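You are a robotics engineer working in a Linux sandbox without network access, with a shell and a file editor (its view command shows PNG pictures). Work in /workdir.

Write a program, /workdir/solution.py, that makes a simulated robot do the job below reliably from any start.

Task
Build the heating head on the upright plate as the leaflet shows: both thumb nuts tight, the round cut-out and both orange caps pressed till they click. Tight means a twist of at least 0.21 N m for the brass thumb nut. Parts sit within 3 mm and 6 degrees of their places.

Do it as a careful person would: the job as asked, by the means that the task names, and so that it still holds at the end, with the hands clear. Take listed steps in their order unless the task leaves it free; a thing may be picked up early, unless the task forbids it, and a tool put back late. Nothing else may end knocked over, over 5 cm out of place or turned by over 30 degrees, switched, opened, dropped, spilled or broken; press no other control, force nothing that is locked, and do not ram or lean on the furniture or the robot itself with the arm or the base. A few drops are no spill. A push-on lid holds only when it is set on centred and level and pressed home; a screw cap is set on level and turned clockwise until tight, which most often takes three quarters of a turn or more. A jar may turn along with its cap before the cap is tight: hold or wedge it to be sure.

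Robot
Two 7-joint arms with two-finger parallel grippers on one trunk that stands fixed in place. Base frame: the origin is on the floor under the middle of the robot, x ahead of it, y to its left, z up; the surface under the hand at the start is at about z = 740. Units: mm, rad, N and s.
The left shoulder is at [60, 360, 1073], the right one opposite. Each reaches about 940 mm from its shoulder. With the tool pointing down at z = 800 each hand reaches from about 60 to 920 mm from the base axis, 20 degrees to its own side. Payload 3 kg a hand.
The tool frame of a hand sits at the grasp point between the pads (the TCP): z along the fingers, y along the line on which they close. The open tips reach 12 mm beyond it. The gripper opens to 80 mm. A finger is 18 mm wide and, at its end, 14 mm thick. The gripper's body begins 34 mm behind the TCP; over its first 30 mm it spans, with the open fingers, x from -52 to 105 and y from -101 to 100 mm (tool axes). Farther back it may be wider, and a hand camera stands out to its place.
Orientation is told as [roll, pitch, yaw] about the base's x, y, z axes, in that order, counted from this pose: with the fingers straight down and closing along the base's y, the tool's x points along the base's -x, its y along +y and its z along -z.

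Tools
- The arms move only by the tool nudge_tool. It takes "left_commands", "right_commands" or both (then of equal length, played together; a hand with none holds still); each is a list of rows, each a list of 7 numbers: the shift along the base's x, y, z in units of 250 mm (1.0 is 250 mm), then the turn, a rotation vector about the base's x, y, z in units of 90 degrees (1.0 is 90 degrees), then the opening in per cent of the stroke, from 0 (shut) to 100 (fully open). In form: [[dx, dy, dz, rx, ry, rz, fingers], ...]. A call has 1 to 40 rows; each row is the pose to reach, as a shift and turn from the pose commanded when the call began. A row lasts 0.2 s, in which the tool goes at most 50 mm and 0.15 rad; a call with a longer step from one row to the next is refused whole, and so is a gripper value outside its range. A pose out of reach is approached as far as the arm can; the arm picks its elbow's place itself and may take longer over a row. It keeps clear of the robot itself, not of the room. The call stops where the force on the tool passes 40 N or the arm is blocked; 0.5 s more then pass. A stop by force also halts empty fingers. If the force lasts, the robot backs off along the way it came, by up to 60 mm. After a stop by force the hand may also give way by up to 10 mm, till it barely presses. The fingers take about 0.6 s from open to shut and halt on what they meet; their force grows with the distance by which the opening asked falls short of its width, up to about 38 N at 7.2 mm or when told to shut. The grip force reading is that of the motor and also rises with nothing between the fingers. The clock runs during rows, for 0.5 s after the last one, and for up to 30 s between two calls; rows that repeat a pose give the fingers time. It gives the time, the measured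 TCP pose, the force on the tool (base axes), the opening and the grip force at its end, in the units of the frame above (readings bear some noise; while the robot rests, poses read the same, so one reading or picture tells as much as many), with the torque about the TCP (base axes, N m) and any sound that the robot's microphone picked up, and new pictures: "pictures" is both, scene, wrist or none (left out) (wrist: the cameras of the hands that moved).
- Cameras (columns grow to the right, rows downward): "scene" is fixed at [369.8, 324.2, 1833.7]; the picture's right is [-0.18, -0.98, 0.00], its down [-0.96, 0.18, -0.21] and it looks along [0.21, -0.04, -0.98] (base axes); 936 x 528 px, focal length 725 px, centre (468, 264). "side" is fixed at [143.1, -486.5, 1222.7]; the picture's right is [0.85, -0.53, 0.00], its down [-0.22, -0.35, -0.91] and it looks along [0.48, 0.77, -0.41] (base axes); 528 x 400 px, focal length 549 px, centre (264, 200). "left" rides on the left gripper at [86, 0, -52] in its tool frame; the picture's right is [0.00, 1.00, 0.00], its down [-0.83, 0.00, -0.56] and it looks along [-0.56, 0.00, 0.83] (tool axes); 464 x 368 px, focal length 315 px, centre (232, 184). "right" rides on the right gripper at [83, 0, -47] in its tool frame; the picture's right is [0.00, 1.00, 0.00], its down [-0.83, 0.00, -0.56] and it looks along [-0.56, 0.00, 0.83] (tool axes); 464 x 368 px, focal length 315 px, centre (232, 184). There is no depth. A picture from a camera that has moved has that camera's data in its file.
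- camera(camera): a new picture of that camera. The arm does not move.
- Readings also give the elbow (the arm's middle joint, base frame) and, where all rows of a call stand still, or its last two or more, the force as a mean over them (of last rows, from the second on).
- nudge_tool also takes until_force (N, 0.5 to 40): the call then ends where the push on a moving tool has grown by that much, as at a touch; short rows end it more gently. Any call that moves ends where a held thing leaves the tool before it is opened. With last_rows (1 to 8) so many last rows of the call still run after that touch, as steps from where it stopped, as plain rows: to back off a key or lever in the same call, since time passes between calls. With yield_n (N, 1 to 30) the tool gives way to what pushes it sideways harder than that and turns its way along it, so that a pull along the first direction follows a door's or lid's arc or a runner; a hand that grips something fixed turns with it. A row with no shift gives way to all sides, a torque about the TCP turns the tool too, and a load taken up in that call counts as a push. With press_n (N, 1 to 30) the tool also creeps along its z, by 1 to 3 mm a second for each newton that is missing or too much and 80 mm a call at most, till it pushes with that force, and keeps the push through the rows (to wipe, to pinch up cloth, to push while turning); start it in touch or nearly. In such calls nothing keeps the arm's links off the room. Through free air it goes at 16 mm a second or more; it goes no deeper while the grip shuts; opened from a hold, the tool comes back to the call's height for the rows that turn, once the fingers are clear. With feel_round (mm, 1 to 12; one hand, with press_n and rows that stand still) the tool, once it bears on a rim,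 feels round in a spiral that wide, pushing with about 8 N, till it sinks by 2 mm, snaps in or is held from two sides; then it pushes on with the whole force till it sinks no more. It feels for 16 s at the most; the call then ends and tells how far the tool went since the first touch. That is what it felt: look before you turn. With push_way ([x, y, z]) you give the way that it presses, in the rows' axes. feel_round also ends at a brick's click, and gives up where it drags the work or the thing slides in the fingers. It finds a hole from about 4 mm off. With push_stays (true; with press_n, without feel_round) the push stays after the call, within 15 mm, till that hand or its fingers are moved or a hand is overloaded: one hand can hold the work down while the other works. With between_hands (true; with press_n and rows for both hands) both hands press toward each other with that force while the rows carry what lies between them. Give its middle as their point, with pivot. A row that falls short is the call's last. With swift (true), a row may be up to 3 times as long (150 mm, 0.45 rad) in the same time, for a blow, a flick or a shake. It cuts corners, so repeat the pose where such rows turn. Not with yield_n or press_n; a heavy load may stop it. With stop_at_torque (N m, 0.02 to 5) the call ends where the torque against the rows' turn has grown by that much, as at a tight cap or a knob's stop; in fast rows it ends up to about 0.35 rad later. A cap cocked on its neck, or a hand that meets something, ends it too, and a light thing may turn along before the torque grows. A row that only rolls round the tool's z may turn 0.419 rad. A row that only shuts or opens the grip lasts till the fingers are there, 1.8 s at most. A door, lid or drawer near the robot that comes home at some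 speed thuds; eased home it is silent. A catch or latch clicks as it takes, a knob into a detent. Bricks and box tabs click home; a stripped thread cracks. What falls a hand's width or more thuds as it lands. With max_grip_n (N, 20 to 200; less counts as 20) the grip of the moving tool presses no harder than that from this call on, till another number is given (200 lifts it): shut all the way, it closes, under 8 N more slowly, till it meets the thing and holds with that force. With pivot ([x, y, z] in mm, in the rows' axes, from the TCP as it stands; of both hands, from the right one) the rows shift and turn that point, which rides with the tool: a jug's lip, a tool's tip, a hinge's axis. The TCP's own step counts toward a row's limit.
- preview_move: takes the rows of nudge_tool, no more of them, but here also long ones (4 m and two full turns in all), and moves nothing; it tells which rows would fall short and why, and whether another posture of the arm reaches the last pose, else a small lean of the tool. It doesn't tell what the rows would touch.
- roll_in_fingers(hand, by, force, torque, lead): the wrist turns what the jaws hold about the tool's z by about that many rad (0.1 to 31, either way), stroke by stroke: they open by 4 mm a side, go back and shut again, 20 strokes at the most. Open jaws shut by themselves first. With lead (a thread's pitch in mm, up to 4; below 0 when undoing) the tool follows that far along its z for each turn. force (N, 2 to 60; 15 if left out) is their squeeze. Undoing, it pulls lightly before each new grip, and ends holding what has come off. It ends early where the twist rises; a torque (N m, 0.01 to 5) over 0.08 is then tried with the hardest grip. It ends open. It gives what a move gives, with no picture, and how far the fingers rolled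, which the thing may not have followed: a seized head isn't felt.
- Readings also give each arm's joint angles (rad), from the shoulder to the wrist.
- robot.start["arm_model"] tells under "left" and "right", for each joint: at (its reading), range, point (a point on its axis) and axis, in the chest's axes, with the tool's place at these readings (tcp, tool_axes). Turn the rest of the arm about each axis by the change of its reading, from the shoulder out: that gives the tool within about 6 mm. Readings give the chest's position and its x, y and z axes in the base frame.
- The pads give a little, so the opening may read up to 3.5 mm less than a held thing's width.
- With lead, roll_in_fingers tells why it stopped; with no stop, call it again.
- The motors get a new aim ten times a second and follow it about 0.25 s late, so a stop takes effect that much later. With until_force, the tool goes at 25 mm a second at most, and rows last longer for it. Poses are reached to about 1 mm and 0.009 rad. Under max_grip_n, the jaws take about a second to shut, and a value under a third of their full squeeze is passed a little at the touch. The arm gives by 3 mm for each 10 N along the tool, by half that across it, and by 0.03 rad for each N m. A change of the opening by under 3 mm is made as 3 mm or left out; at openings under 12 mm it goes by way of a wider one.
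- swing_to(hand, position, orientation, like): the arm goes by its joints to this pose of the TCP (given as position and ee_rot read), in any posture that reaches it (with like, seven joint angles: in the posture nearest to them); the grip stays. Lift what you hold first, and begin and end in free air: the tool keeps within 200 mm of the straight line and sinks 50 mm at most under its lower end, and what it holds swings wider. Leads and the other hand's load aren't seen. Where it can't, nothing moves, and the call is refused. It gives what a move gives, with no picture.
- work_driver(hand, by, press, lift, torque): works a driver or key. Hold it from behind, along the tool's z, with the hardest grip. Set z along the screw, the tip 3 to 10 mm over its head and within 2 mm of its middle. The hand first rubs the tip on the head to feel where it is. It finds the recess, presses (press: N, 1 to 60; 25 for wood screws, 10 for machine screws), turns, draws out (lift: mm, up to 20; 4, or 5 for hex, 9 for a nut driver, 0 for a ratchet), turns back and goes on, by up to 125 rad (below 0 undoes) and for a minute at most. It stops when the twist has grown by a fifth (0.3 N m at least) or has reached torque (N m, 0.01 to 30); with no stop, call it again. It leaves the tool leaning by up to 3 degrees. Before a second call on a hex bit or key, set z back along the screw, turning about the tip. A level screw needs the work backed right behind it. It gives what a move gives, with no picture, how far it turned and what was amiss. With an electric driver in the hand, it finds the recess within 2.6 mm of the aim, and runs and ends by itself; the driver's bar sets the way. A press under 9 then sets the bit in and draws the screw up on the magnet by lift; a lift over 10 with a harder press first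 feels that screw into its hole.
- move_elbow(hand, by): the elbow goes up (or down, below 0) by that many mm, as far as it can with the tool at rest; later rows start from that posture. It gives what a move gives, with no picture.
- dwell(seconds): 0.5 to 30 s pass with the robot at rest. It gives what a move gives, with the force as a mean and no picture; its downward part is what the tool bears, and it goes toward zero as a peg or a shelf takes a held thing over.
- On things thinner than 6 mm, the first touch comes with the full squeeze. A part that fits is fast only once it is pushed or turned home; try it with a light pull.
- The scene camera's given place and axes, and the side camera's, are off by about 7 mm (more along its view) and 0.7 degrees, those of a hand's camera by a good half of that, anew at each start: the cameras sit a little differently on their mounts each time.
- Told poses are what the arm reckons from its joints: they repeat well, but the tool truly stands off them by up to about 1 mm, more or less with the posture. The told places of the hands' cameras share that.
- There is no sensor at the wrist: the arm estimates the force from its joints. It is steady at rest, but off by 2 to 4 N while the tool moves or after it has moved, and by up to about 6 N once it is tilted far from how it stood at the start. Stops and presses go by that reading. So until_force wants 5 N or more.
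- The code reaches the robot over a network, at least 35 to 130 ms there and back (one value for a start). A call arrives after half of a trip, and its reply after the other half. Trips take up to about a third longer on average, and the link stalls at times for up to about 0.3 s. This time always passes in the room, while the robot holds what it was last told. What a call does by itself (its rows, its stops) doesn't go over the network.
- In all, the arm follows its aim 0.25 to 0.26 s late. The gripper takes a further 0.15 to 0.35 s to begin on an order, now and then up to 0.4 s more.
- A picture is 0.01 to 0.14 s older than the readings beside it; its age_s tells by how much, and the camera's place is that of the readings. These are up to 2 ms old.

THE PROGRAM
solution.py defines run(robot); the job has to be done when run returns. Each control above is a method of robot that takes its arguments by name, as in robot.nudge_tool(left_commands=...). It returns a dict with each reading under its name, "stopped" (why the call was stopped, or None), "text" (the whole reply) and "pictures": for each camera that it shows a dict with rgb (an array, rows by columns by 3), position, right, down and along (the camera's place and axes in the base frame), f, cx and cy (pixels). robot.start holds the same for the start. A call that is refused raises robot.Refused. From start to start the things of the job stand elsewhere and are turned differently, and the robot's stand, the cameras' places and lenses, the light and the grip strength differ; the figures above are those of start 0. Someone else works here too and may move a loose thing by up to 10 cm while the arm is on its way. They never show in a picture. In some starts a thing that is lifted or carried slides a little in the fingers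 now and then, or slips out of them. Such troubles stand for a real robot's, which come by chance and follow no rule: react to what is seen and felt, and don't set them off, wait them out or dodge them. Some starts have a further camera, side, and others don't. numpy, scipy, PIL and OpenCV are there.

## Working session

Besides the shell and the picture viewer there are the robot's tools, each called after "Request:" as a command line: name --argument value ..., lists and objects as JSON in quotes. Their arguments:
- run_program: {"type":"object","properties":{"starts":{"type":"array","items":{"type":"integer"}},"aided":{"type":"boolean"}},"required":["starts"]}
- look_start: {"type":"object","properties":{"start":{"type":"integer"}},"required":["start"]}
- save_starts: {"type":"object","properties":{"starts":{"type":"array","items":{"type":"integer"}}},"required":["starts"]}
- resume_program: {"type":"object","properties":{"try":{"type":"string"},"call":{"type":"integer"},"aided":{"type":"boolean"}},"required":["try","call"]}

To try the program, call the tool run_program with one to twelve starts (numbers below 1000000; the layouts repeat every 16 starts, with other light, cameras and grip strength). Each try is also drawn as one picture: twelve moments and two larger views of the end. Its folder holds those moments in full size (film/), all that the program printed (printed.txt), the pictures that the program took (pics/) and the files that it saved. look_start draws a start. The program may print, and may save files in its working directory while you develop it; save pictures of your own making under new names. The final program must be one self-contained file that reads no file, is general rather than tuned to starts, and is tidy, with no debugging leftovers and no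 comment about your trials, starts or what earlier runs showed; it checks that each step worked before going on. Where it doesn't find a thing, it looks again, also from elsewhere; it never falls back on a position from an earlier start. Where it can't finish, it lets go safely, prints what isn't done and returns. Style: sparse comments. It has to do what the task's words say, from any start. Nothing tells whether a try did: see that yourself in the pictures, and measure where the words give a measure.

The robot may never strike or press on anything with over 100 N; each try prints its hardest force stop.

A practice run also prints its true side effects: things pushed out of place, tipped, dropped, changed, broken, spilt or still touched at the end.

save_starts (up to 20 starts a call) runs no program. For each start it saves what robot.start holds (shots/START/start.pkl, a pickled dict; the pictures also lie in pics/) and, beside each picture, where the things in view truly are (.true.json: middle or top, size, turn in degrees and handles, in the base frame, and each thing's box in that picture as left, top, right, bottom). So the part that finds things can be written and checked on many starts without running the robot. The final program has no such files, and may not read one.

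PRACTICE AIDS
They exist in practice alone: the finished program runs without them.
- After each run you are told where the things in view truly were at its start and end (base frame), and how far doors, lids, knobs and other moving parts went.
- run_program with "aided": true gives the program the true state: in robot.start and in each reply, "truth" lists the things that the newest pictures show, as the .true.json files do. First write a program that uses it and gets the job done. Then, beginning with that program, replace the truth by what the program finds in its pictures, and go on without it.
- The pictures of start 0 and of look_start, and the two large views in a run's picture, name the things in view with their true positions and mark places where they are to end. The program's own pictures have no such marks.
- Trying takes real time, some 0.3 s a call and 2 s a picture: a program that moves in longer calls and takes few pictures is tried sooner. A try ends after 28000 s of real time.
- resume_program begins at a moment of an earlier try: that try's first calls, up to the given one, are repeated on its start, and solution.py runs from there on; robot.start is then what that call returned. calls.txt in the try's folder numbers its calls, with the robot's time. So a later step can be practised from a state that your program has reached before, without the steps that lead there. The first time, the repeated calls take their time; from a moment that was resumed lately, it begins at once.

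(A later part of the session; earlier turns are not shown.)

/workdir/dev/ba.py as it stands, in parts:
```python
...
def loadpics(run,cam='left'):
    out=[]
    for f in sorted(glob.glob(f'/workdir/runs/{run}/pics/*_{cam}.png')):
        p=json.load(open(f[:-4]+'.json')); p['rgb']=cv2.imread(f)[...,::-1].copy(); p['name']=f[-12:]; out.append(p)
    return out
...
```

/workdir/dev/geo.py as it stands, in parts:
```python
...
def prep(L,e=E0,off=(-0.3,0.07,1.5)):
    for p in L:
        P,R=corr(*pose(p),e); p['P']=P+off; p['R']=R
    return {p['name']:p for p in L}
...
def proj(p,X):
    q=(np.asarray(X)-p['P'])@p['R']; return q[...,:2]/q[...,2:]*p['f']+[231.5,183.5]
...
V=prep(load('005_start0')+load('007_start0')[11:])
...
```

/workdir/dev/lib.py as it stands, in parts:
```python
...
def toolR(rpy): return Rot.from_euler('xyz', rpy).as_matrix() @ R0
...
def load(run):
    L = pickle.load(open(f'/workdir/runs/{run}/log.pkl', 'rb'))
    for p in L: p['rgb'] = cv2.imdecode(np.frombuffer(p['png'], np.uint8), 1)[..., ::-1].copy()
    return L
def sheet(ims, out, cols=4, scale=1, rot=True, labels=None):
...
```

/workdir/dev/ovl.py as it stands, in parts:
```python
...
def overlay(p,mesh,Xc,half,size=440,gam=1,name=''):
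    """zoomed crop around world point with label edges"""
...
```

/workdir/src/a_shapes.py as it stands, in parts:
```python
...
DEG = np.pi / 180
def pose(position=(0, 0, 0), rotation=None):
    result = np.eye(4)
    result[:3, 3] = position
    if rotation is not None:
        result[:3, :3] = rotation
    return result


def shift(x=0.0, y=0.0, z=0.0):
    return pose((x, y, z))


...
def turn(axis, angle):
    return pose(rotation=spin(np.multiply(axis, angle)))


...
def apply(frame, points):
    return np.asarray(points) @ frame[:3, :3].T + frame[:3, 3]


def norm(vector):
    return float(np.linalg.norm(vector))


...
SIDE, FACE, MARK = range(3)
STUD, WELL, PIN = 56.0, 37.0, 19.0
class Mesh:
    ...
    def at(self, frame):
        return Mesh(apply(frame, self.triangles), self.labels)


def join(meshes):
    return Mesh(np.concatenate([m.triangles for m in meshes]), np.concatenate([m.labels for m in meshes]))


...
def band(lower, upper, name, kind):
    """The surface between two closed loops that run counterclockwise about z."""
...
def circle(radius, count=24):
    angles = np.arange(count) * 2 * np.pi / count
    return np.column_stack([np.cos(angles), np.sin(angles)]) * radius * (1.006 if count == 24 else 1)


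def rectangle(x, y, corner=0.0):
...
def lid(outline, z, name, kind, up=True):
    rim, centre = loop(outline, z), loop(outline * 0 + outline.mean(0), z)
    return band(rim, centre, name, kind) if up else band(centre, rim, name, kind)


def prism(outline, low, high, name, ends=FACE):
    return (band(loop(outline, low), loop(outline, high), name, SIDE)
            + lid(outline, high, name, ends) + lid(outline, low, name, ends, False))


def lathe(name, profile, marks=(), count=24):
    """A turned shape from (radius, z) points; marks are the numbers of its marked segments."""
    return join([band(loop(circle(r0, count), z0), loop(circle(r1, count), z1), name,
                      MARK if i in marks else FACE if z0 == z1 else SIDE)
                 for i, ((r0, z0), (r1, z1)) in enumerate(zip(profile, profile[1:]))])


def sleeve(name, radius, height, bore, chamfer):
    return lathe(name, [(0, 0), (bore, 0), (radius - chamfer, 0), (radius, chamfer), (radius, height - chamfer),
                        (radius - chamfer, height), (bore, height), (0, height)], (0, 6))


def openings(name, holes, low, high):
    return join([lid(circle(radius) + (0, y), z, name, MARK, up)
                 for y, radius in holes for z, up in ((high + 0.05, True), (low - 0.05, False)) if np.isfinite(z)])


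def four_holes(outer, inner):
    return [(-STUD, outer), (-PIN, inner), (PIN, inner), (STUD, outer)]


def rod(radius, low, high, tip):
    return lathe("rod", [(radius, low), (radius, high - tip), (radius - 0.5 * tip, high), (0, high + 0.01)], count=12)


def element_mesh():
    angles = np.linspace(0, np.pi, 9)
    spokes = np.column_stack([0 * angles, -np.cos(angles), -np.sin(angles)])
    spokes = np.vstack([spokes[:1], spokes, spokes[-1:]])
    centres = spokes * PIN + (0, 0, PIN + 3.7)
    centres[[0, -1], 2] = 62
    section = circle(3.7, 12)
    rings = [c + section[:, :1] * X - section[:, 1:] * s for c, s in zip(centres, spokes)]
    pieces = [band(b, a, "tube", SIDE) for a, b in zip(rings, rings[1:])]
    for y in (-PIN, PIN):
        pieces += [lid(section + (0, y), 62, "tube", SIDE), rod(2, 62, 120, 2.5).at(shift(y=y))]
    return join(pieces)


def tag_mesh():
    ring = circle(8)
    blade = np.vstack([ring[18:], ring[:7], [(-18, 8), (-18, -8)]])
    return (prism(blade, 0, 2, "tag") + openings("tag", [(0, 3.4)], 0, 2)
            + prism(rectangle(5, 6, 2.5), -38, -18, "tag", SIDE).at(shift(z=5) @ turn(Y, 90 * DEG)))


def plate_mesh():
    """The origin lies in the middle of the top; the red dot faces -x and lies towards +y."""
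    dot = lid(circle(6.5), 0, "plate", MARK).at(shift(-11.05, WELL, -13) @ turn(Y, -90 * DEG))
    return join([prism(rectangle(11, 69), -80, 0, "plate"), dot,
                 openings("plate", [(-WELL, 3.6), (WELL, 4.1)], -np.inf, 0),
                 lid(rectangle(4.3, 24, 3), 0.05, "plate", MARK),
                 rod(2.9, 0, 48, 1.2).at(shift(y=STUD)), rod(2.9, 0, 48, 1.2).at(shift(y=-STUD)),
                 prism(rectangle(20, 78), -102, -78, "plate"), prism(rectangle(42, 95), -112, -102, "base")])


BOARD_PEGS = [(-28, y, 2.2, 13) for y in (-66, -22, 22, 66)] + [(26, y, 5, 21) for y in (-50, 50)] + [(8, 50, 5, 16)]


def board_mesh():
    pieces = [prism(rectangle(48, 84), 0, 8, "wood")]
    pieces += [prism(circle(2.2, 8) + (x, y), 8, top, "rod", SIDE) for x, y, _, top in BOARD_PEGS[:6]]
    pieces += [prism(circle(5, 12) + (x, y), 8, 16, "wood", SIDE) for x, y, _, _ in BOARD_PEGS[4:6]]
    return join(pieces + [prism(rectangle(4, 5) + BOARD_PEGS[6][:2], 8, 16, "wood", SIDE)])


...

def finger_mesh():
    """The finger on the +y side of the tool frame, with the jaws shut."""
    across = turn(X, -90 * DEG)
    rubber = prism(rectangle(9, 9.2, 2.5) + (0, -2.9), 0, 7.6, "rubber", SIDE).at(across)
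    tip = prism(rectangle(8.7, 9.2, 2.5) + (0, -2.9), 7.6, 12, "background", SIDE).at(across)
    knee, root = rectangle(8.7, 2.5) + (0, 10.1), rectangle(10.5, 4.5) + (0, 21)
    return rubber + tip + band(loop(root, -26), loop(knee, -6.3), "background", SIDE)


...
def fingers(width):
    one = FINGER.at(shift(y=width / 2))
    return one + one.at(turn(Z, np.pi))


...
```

View /workdir/v/a.png

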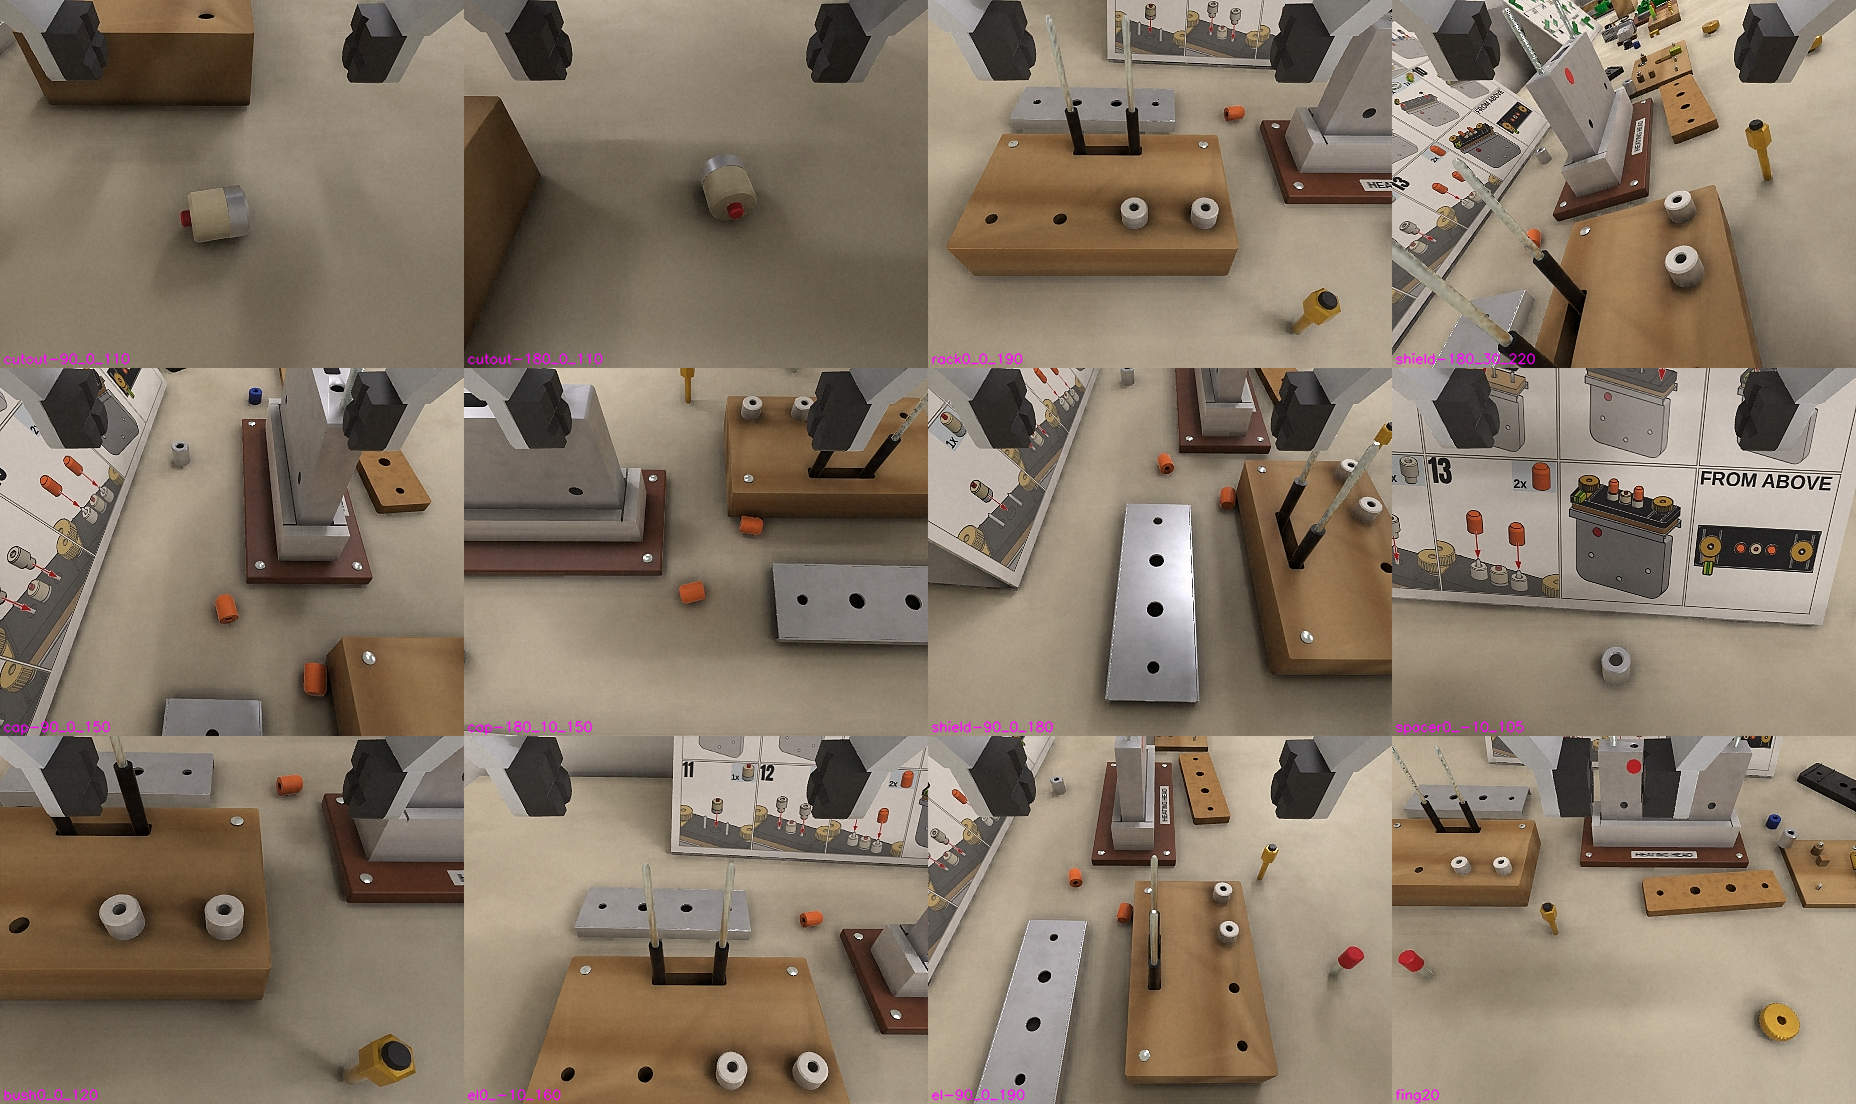

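View /workdir/v/b.png

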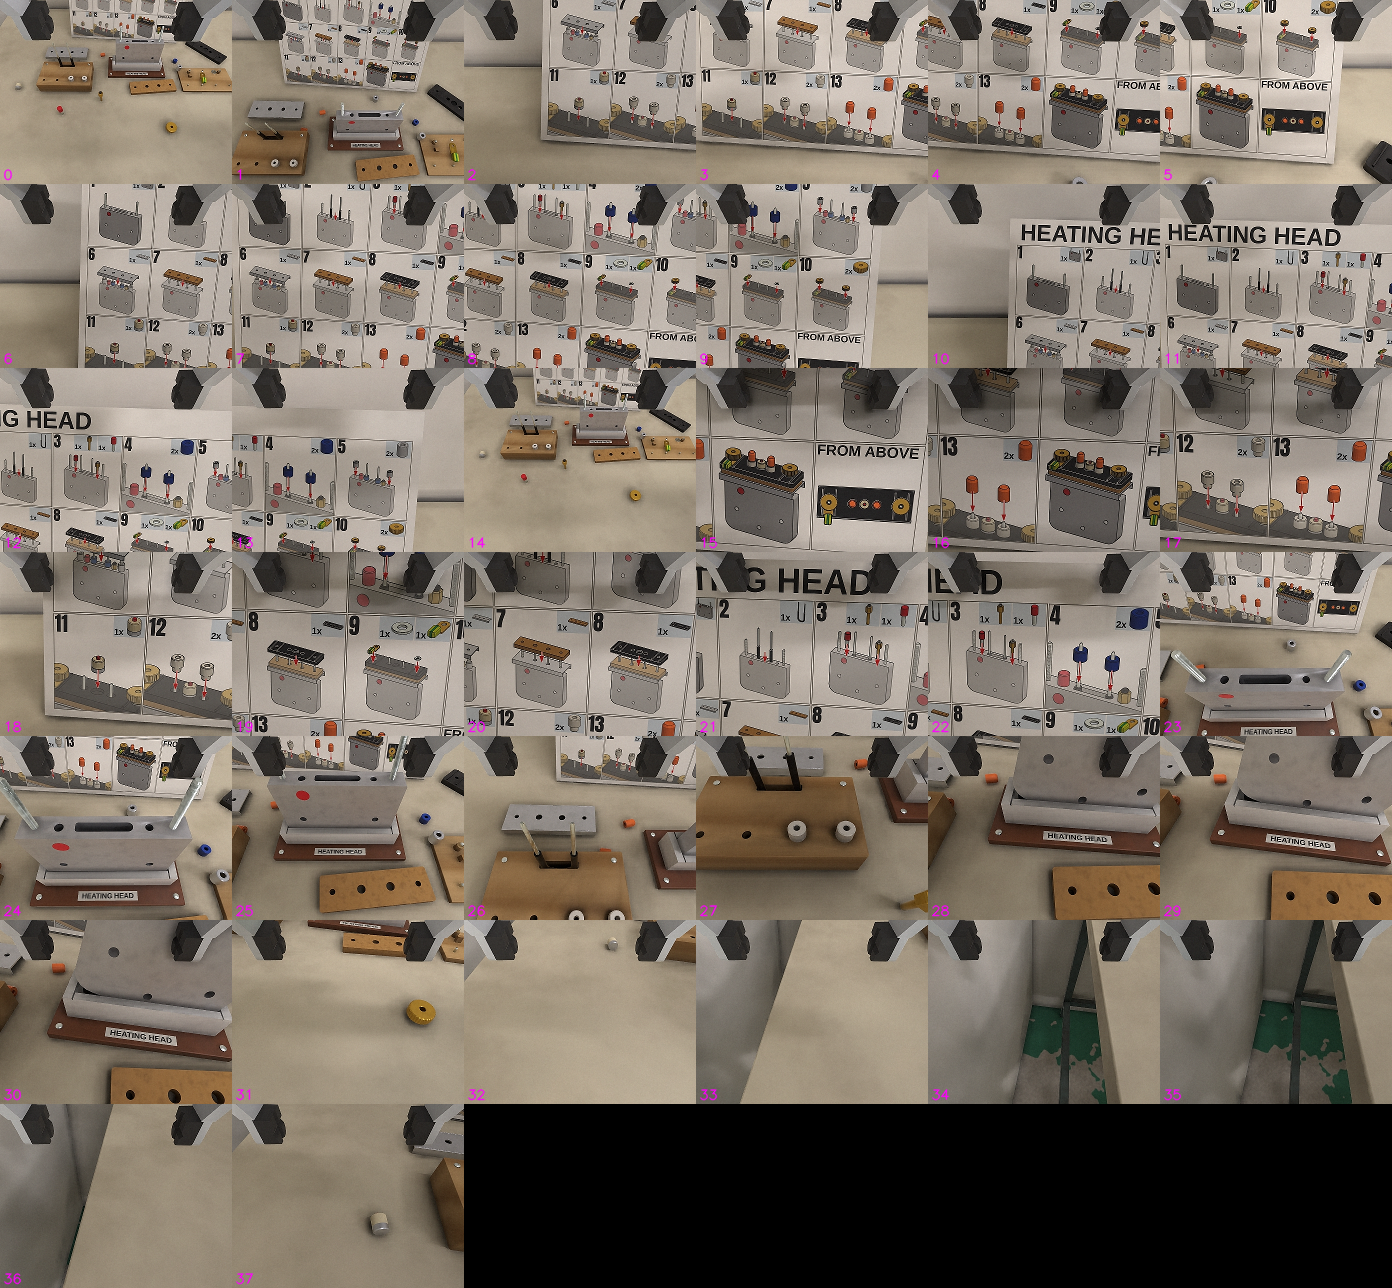

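```bash
cd /workdir; python3 - <<'E'
s=open('src/a_shapes.py').read()
a=s.index('def element_mesh'); b=s.index('def finger_mesh')
new='''def element_mesh():
    angles = np.linspace(0, np.pi, 9)
    spokes = np.column_stack([0 * angles, -np.cos(angles), -np.sin(angles)])
    spokes = np.vstack([spokes[:1], spokes, spokes[-1:]])
    centres = spokes * PIN + (0, 0, PIN + 4)
    centres[[0, -1], 2] = 64
    section = circle(3.95, 12)
    rings = [c + section[:, :1] * X - section[:, 1:] * s for c, s in zip(centres, spokes)]
    pieces = [band(b, a, "tube", SIDE) for a, b in zip(rings, rings[1:])]
    for y in (-PIN, PIN):
        pieces += [lid(section + (0, y), 64, "tube", SIDE), rod(2, 64, 120, 2).at(shift(y=y))]
    return join(pieces)


def tag_mesh():
    ring = circle(8)
    blade = np.vstack([ring[18:], ring[:7], [(-19, 8), (-19, -8)]])
    return (prism(blade, 0, 1.8, "tag") + openings("tag", [(0, 3.4)], 0, 1.8)
            + prism(rectangle(5, 6, 2.5), -38, -19, "tag", SIDE).at(shift(z=5) @ turn(Y, 90 * DEG)))


def plate_mesh():
    """The origin lies in the middle of the top; the red dot faces -x and lies towards +y."""
    dot = lid(circle(7), 0, "plate", MARK).at(shift(-11.05, WELL, -14) @ turn(Y, -90 * DEG))
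    return join([prism(rectangle(11, 70), -74, 0, "plate"), dot,
                 openings("plate", [(-WELL, 3.5), (WELL, 4)], -np.inf, 0),
                 lid(rectangle(4.5, 23.5, 3), 0.05, "plate", MARK),
                 rod(2.95, 0, 48, 1.2).at(shift(y=STUD)), rod(2.95, 0, 48, 1.2).at(shift(y=-STUD))])


def holder_mesh():
    return prism(rectangle(21.5, 80.5), 10, 40, "plate") + prism(rectangle(45, 95), 0, 10, "base")


def board_mesh():
    pieces = [prism(rectangle(48, 84), 0, 8, "wood"), prism(rectangle(4, 5) + (8, 50), 8, 16, "wood", SIDE)]
    pieces += [prism(circle(2, 8) + (-28, y), 8, 13, "rod", SIDE) for y in (-66, -22, 22, 66)]
    for y in (-50, 50):
        pieces += [prism(circle(5, 12) + (26, y), 8, 16, "wood", SIDE),
                   prism(circle(2, 8) + (26, y), 16, 21, "rod", SIDE)]
    return join(pieces)


def rack_mesh():
    holes = openings("wood", [(-62, 4.8), (-22, 4.8), (22, 3.8), (62, 3.4)], -np.inf, 34).at(shift(-28))
    return prism(rectangle(48, 80), 0, 34, "wood") + holes + lid(rectangle(4.7, 24) + (30, 0), 34.05, "wood", MARK)


MESHES = {
    "plate": plate_mesh(), "holder": holder_mesh(), "rack": rack_mesh(), "board": board_mesh(),
    "leaflet": prism(rectangle(148, 205), -3, 0, "leaflet", SIDE).at(shift(z=5) @ turn(Y, -60 * DEG) @ shift(148)),
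    "element": element_mesh(), "tag": tag_mesh(),
    "link": lathe("link", [(0, 0), (2.7, 0.01), (3.5, 0.8), (3.5, 22), (6.5, 22.01), (6.5, 36.2), (5.7, 37), (0, 37)]),
    "sensor": lathe("sensor", [(0, 0), (2.2, 0.01), (3, 1), (3, 30)])
    + lathe("sensor", [(0, 30), (6.7, 30.01), (6.7, 41.7), (5.7, 42.5), (0, 42.51)], count=6)
    + lathe("sensor", [(3.9, 42.5), (3.9, 45.3), (3.3, 46), (0, 46)], (0, 1, 2)),
    "bead": sleeve("bead", 7.5, 13, 3.4, 0.7),
    "spacer": sleeve("spacer", 8, 18, 4.4, 0.7),
    "washer": sleeve("washer", 7.9, 1.8, 3.4, 0.2),
    "nut": lathe("nut", [(0, 0), (3.7, 0), (7, 0), (7, 5), (13.3, 5), (14, 5.7), (14, 14.3), (13.3, 15),
                         (3.7, 15), (0, 15)], (0, 8)),
    "cutout": lathe("cutout", [(0, 0), (7.2, 0), (8, 0.8), (8, 6), (8, 16.1), (7.3, 16.8), (2.5, 16.8), (2.5, 19.8),
                               (0, 19.81)], (0, 1, 2)),
    "bush": lathe("bush", [(0, 0), (3, 0), (4.5, 0), (4.5, 8), (7.5, 8), (7.5, 18.3), (6.8, 19), (3.4, 19),
                           (0, 19)], (0, 7)),
    "cap": lathe("cap", [(0, 0), (3.2, 0), (6.5, 0), (6.5, 14), (4.7, 16), (0, 16)], (0,)),
    "shield": prism(rectangle(26.5, 74), 10, 12, "shield") + openings("shield", four_holes(3.5, 5.4), 10, 12)
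    + join([prism(rectangle(1, 74) + (x, 0), 0, 10, "shield", SIDE) for x in (-25.5, 25.5)]),
    "pad": prism(rectangle(22, 72, 3), 0, 10, "pad") + openings("pad", four_holes(3.5, 5.4), 0, 10),
    "flange": prism(rectangle(25, 74, 6), 0, 10, "flange") + openings("flange", four_holes(3.5, 5.4), 0, 10)
    + openings("flange", [(0, 8.4)], -np.inf, 10)
    + join([prism(rectangle(21, 1) + (0, y), 10, 13, "flange", SIDE) for y in (-66.5, -45.5, 45.5, 66.5)]),
}


'''
open('src/a_shapes.py','w').write(s[:a]+new+s[b:])
E
cd dev; sed -n 1,30p dims.py; cat > /tmp/s1.py <<'E'
import sys; sys.path.insert(0,'/workdir/dev')
from ovl import *
L=load('005_start0')
ims=[]
for n in ('fing100','fing40','fing0'):
    p=V[n]; l=p['last']; T=pose(l['left_position'],toolR(l['left_ee_rot'])); w=l['left_width']
    print(w)
    ims.append(overlay(p,fingers(w).at(T),apply(T,[0,w/2+5,0]),25,size=600,gam=.6))
    ims.append(overlay(p,fingers(w).at(T@shift(z=-500)),apply(T,[0,-w/2-5,0]),25,size=600,gam=.6))
sheet(ims[::2]+ims[1::2],'/workdir/v/a.png',cols=3,rot=False)
E
python3 /tmp/s1.py
```

```text
from ovl import *
from scipy.ndimage import map_coordinates, gaussian_filter
def edges(mesh,occ,p,k=3):
    T=(np.concatenate([mesh.triangles,occ.triangles]) -p['P'])@p['R']; n=len(mesh.triangles)
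    if T[:n,:,2].min()<20: return None
    uv=T[:n,:,:2]/T[:n,:,2:]*p['f']+[231.5,183.5]
    lo=np.maximum(uv.reshape(-1,2).min(0)-3,3); hi=np.minimum(uv.reshape(-1,2).max(0)+3,[460,364])
    if (hi-lo).min()<8: return None
    idx,iz=rasterize(T,p['f']*k,(np.array([231.5,183.5])-lo)*k,((hi-lo)*k).astype(int))
    N=np.cross(T[:,1]-T[:,0],T[:,2]-T[:,0]); N/=np.linalg.norm(N,axis=1,keepdims=True); lab=np.r_[mesh.labels,occ.labels]
    out=[]
    for dy,dx in((0,1),(1,0)):
        a=idx[:idx.shape[0]-dy,:idx.shape[1]-dx]; b=idx[dy:,dx:]; za=iz[:idx.shape[0]-dy,:idx.shape[1]-dx]; zb=iz[dy:,dx:]
        y,x=np.nonzero(a!=b); A,B=a[y,x],b[y,x]; za,zb=za[y,x],zb[y,x]
        m=(A<0)|(B<0)|(lab[A]//3!=lab[B]//3)|((lab[A]%3==2)!=(lab[B]%3==2))|((N[A]*N[B]).sum(1)<.5)
        t=np.where(za>zb,A,B); t=np.where((lab[A]%3==2)&(A>=0)&(zb<za*1.02),A,np.where((lab[B]%3==2)&(B>=0)&(za<zb*1.02),B,t)); m&=t<n
        out.append(np.c_[t,(x+dx/2)/k+lo[0],(y+dy/2)/k+lo[1]][m][::3])
    o=np.vstack(out); t=o[:,0].astype(int); q=o[:,1:]
    if not len(t): return None
    a=uv[t]; d=np.roll(a,-1,1)-a; s=np.clip(((q[:,None]-a)*d).sum(2)/((d*d).sum(2)+1e-9),0,1); dist=np.linalg.norm(a+s[...,None]*d-q[:,None],axis=2)
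    e=dist.argmin(1); i=np.arange(len(t)); s=s[i,e]; d=d[i,e]; z=T[t,e,2]; z2=T[t,(e+1)%3,2]; s=s*z/(s*z+(1-s)*z2)
    ok=dist[i,e]<.4; nn=np.c_[d[:,1],-d[:,0]]/(np.linalg.norm(d,axis=1,keepdims=True)+1e-9)
    return t[ok],e[ok],s[ok],nn[ok]
def fit(fn,x0,views,occ=None,name='',rng=(3,2,1.5,1.5),show=True):
    keys=list(x0); x=np.array([x0[k] for k in keys],float); F=lambda x:fn(**dict(zip(keys,x)))
    for r in rng:
        m=F(x); ms=[F(x+np.eye(len(x))[i]*.02) for i in range(len(x))]; Js=[];rs=[];ws=[]
        for p in views:
            o=FING(p) if occ is None else occ+FING(p)
            E=edges(m,o,p)
80.0
32.0
0.0
```

View /workdir/v/a.png

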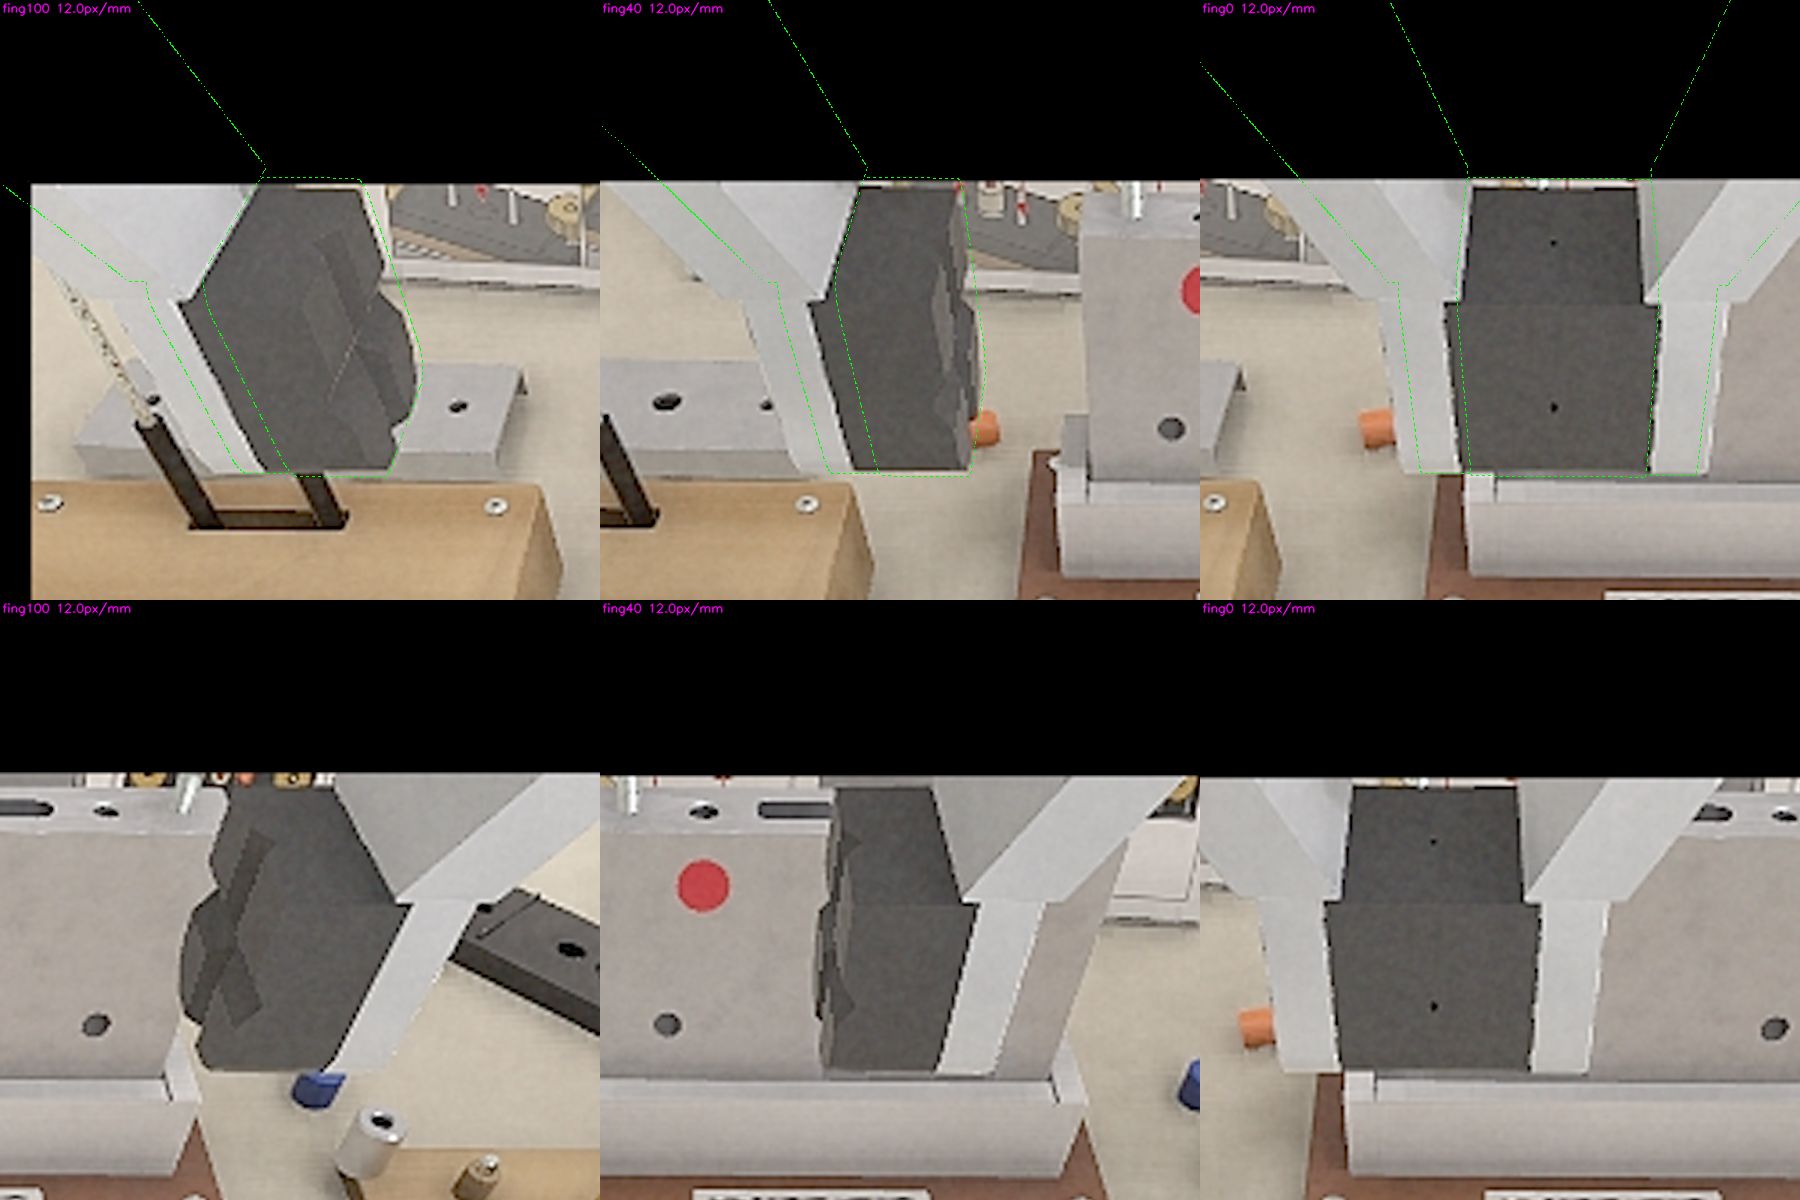

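```bash
cd /workdir/dev; cat > tex.py <<'E'
from ovl import *
P=loadpics('002_start0')[2:]+loadpics('003_start0')[1:9]
for i,p in enumerate(P): p['name']=i
prep(P)
F=shift(803,344,745)@turn(Z,-4.3*DEG)@turn(Y,-60*DEG)
k=2.5
a,b=np.mgrid[:int(296*k),:int(410*k)]/k
W=apply(F,np.stack([a,b-205,0*a],-1))
acc=np.zeros(a.shape+(3,)); ws=np.zeros(a.shape)+1e-30
for p in P:
    uv=proj(p,W).astype('f4'); im=p['rgb'].astype('f4')
    w=np.ones((368,464),'f4'); w[262:,:135]=0; w[262:,325:]=0; w[240:]*=.3; w[[0,-1]]=0; w[:,[0,-1]]=0
    w=cv2.distanceTransform((w>0).astype('u1'),cv2.DIST_L2,3).clip(0,60)/60*w
    c=cv2.remap(im,uv[...,0],uv[...,1],cv2.INTER_CUBIC); w=cv2.remap(w,uv[...,0],uv[...,1],cv2.INTER_LINEAR)
    if (w>0).sum()<100: continue
    d=np.linalg.norm(W-p['P'],axis=2); white=np.percentile(c[w>0],85,axis=0)
    w=(w*100/d)**12
    acc+=c/white*w[...,None]; ws+=w
t=(acc/ws[...,None]); t[ws<1e-29]=1
cv2.imwrite('leaflet.png',(t*200).clip(0,255).astype('u1')[...,::-1]); cv2.imwrite('../v/a.png',(t*200).clip(0,255).astype('u1')[::-1,::-1,::-1])
E
python3 tex.py
```

```text
(no output)
```

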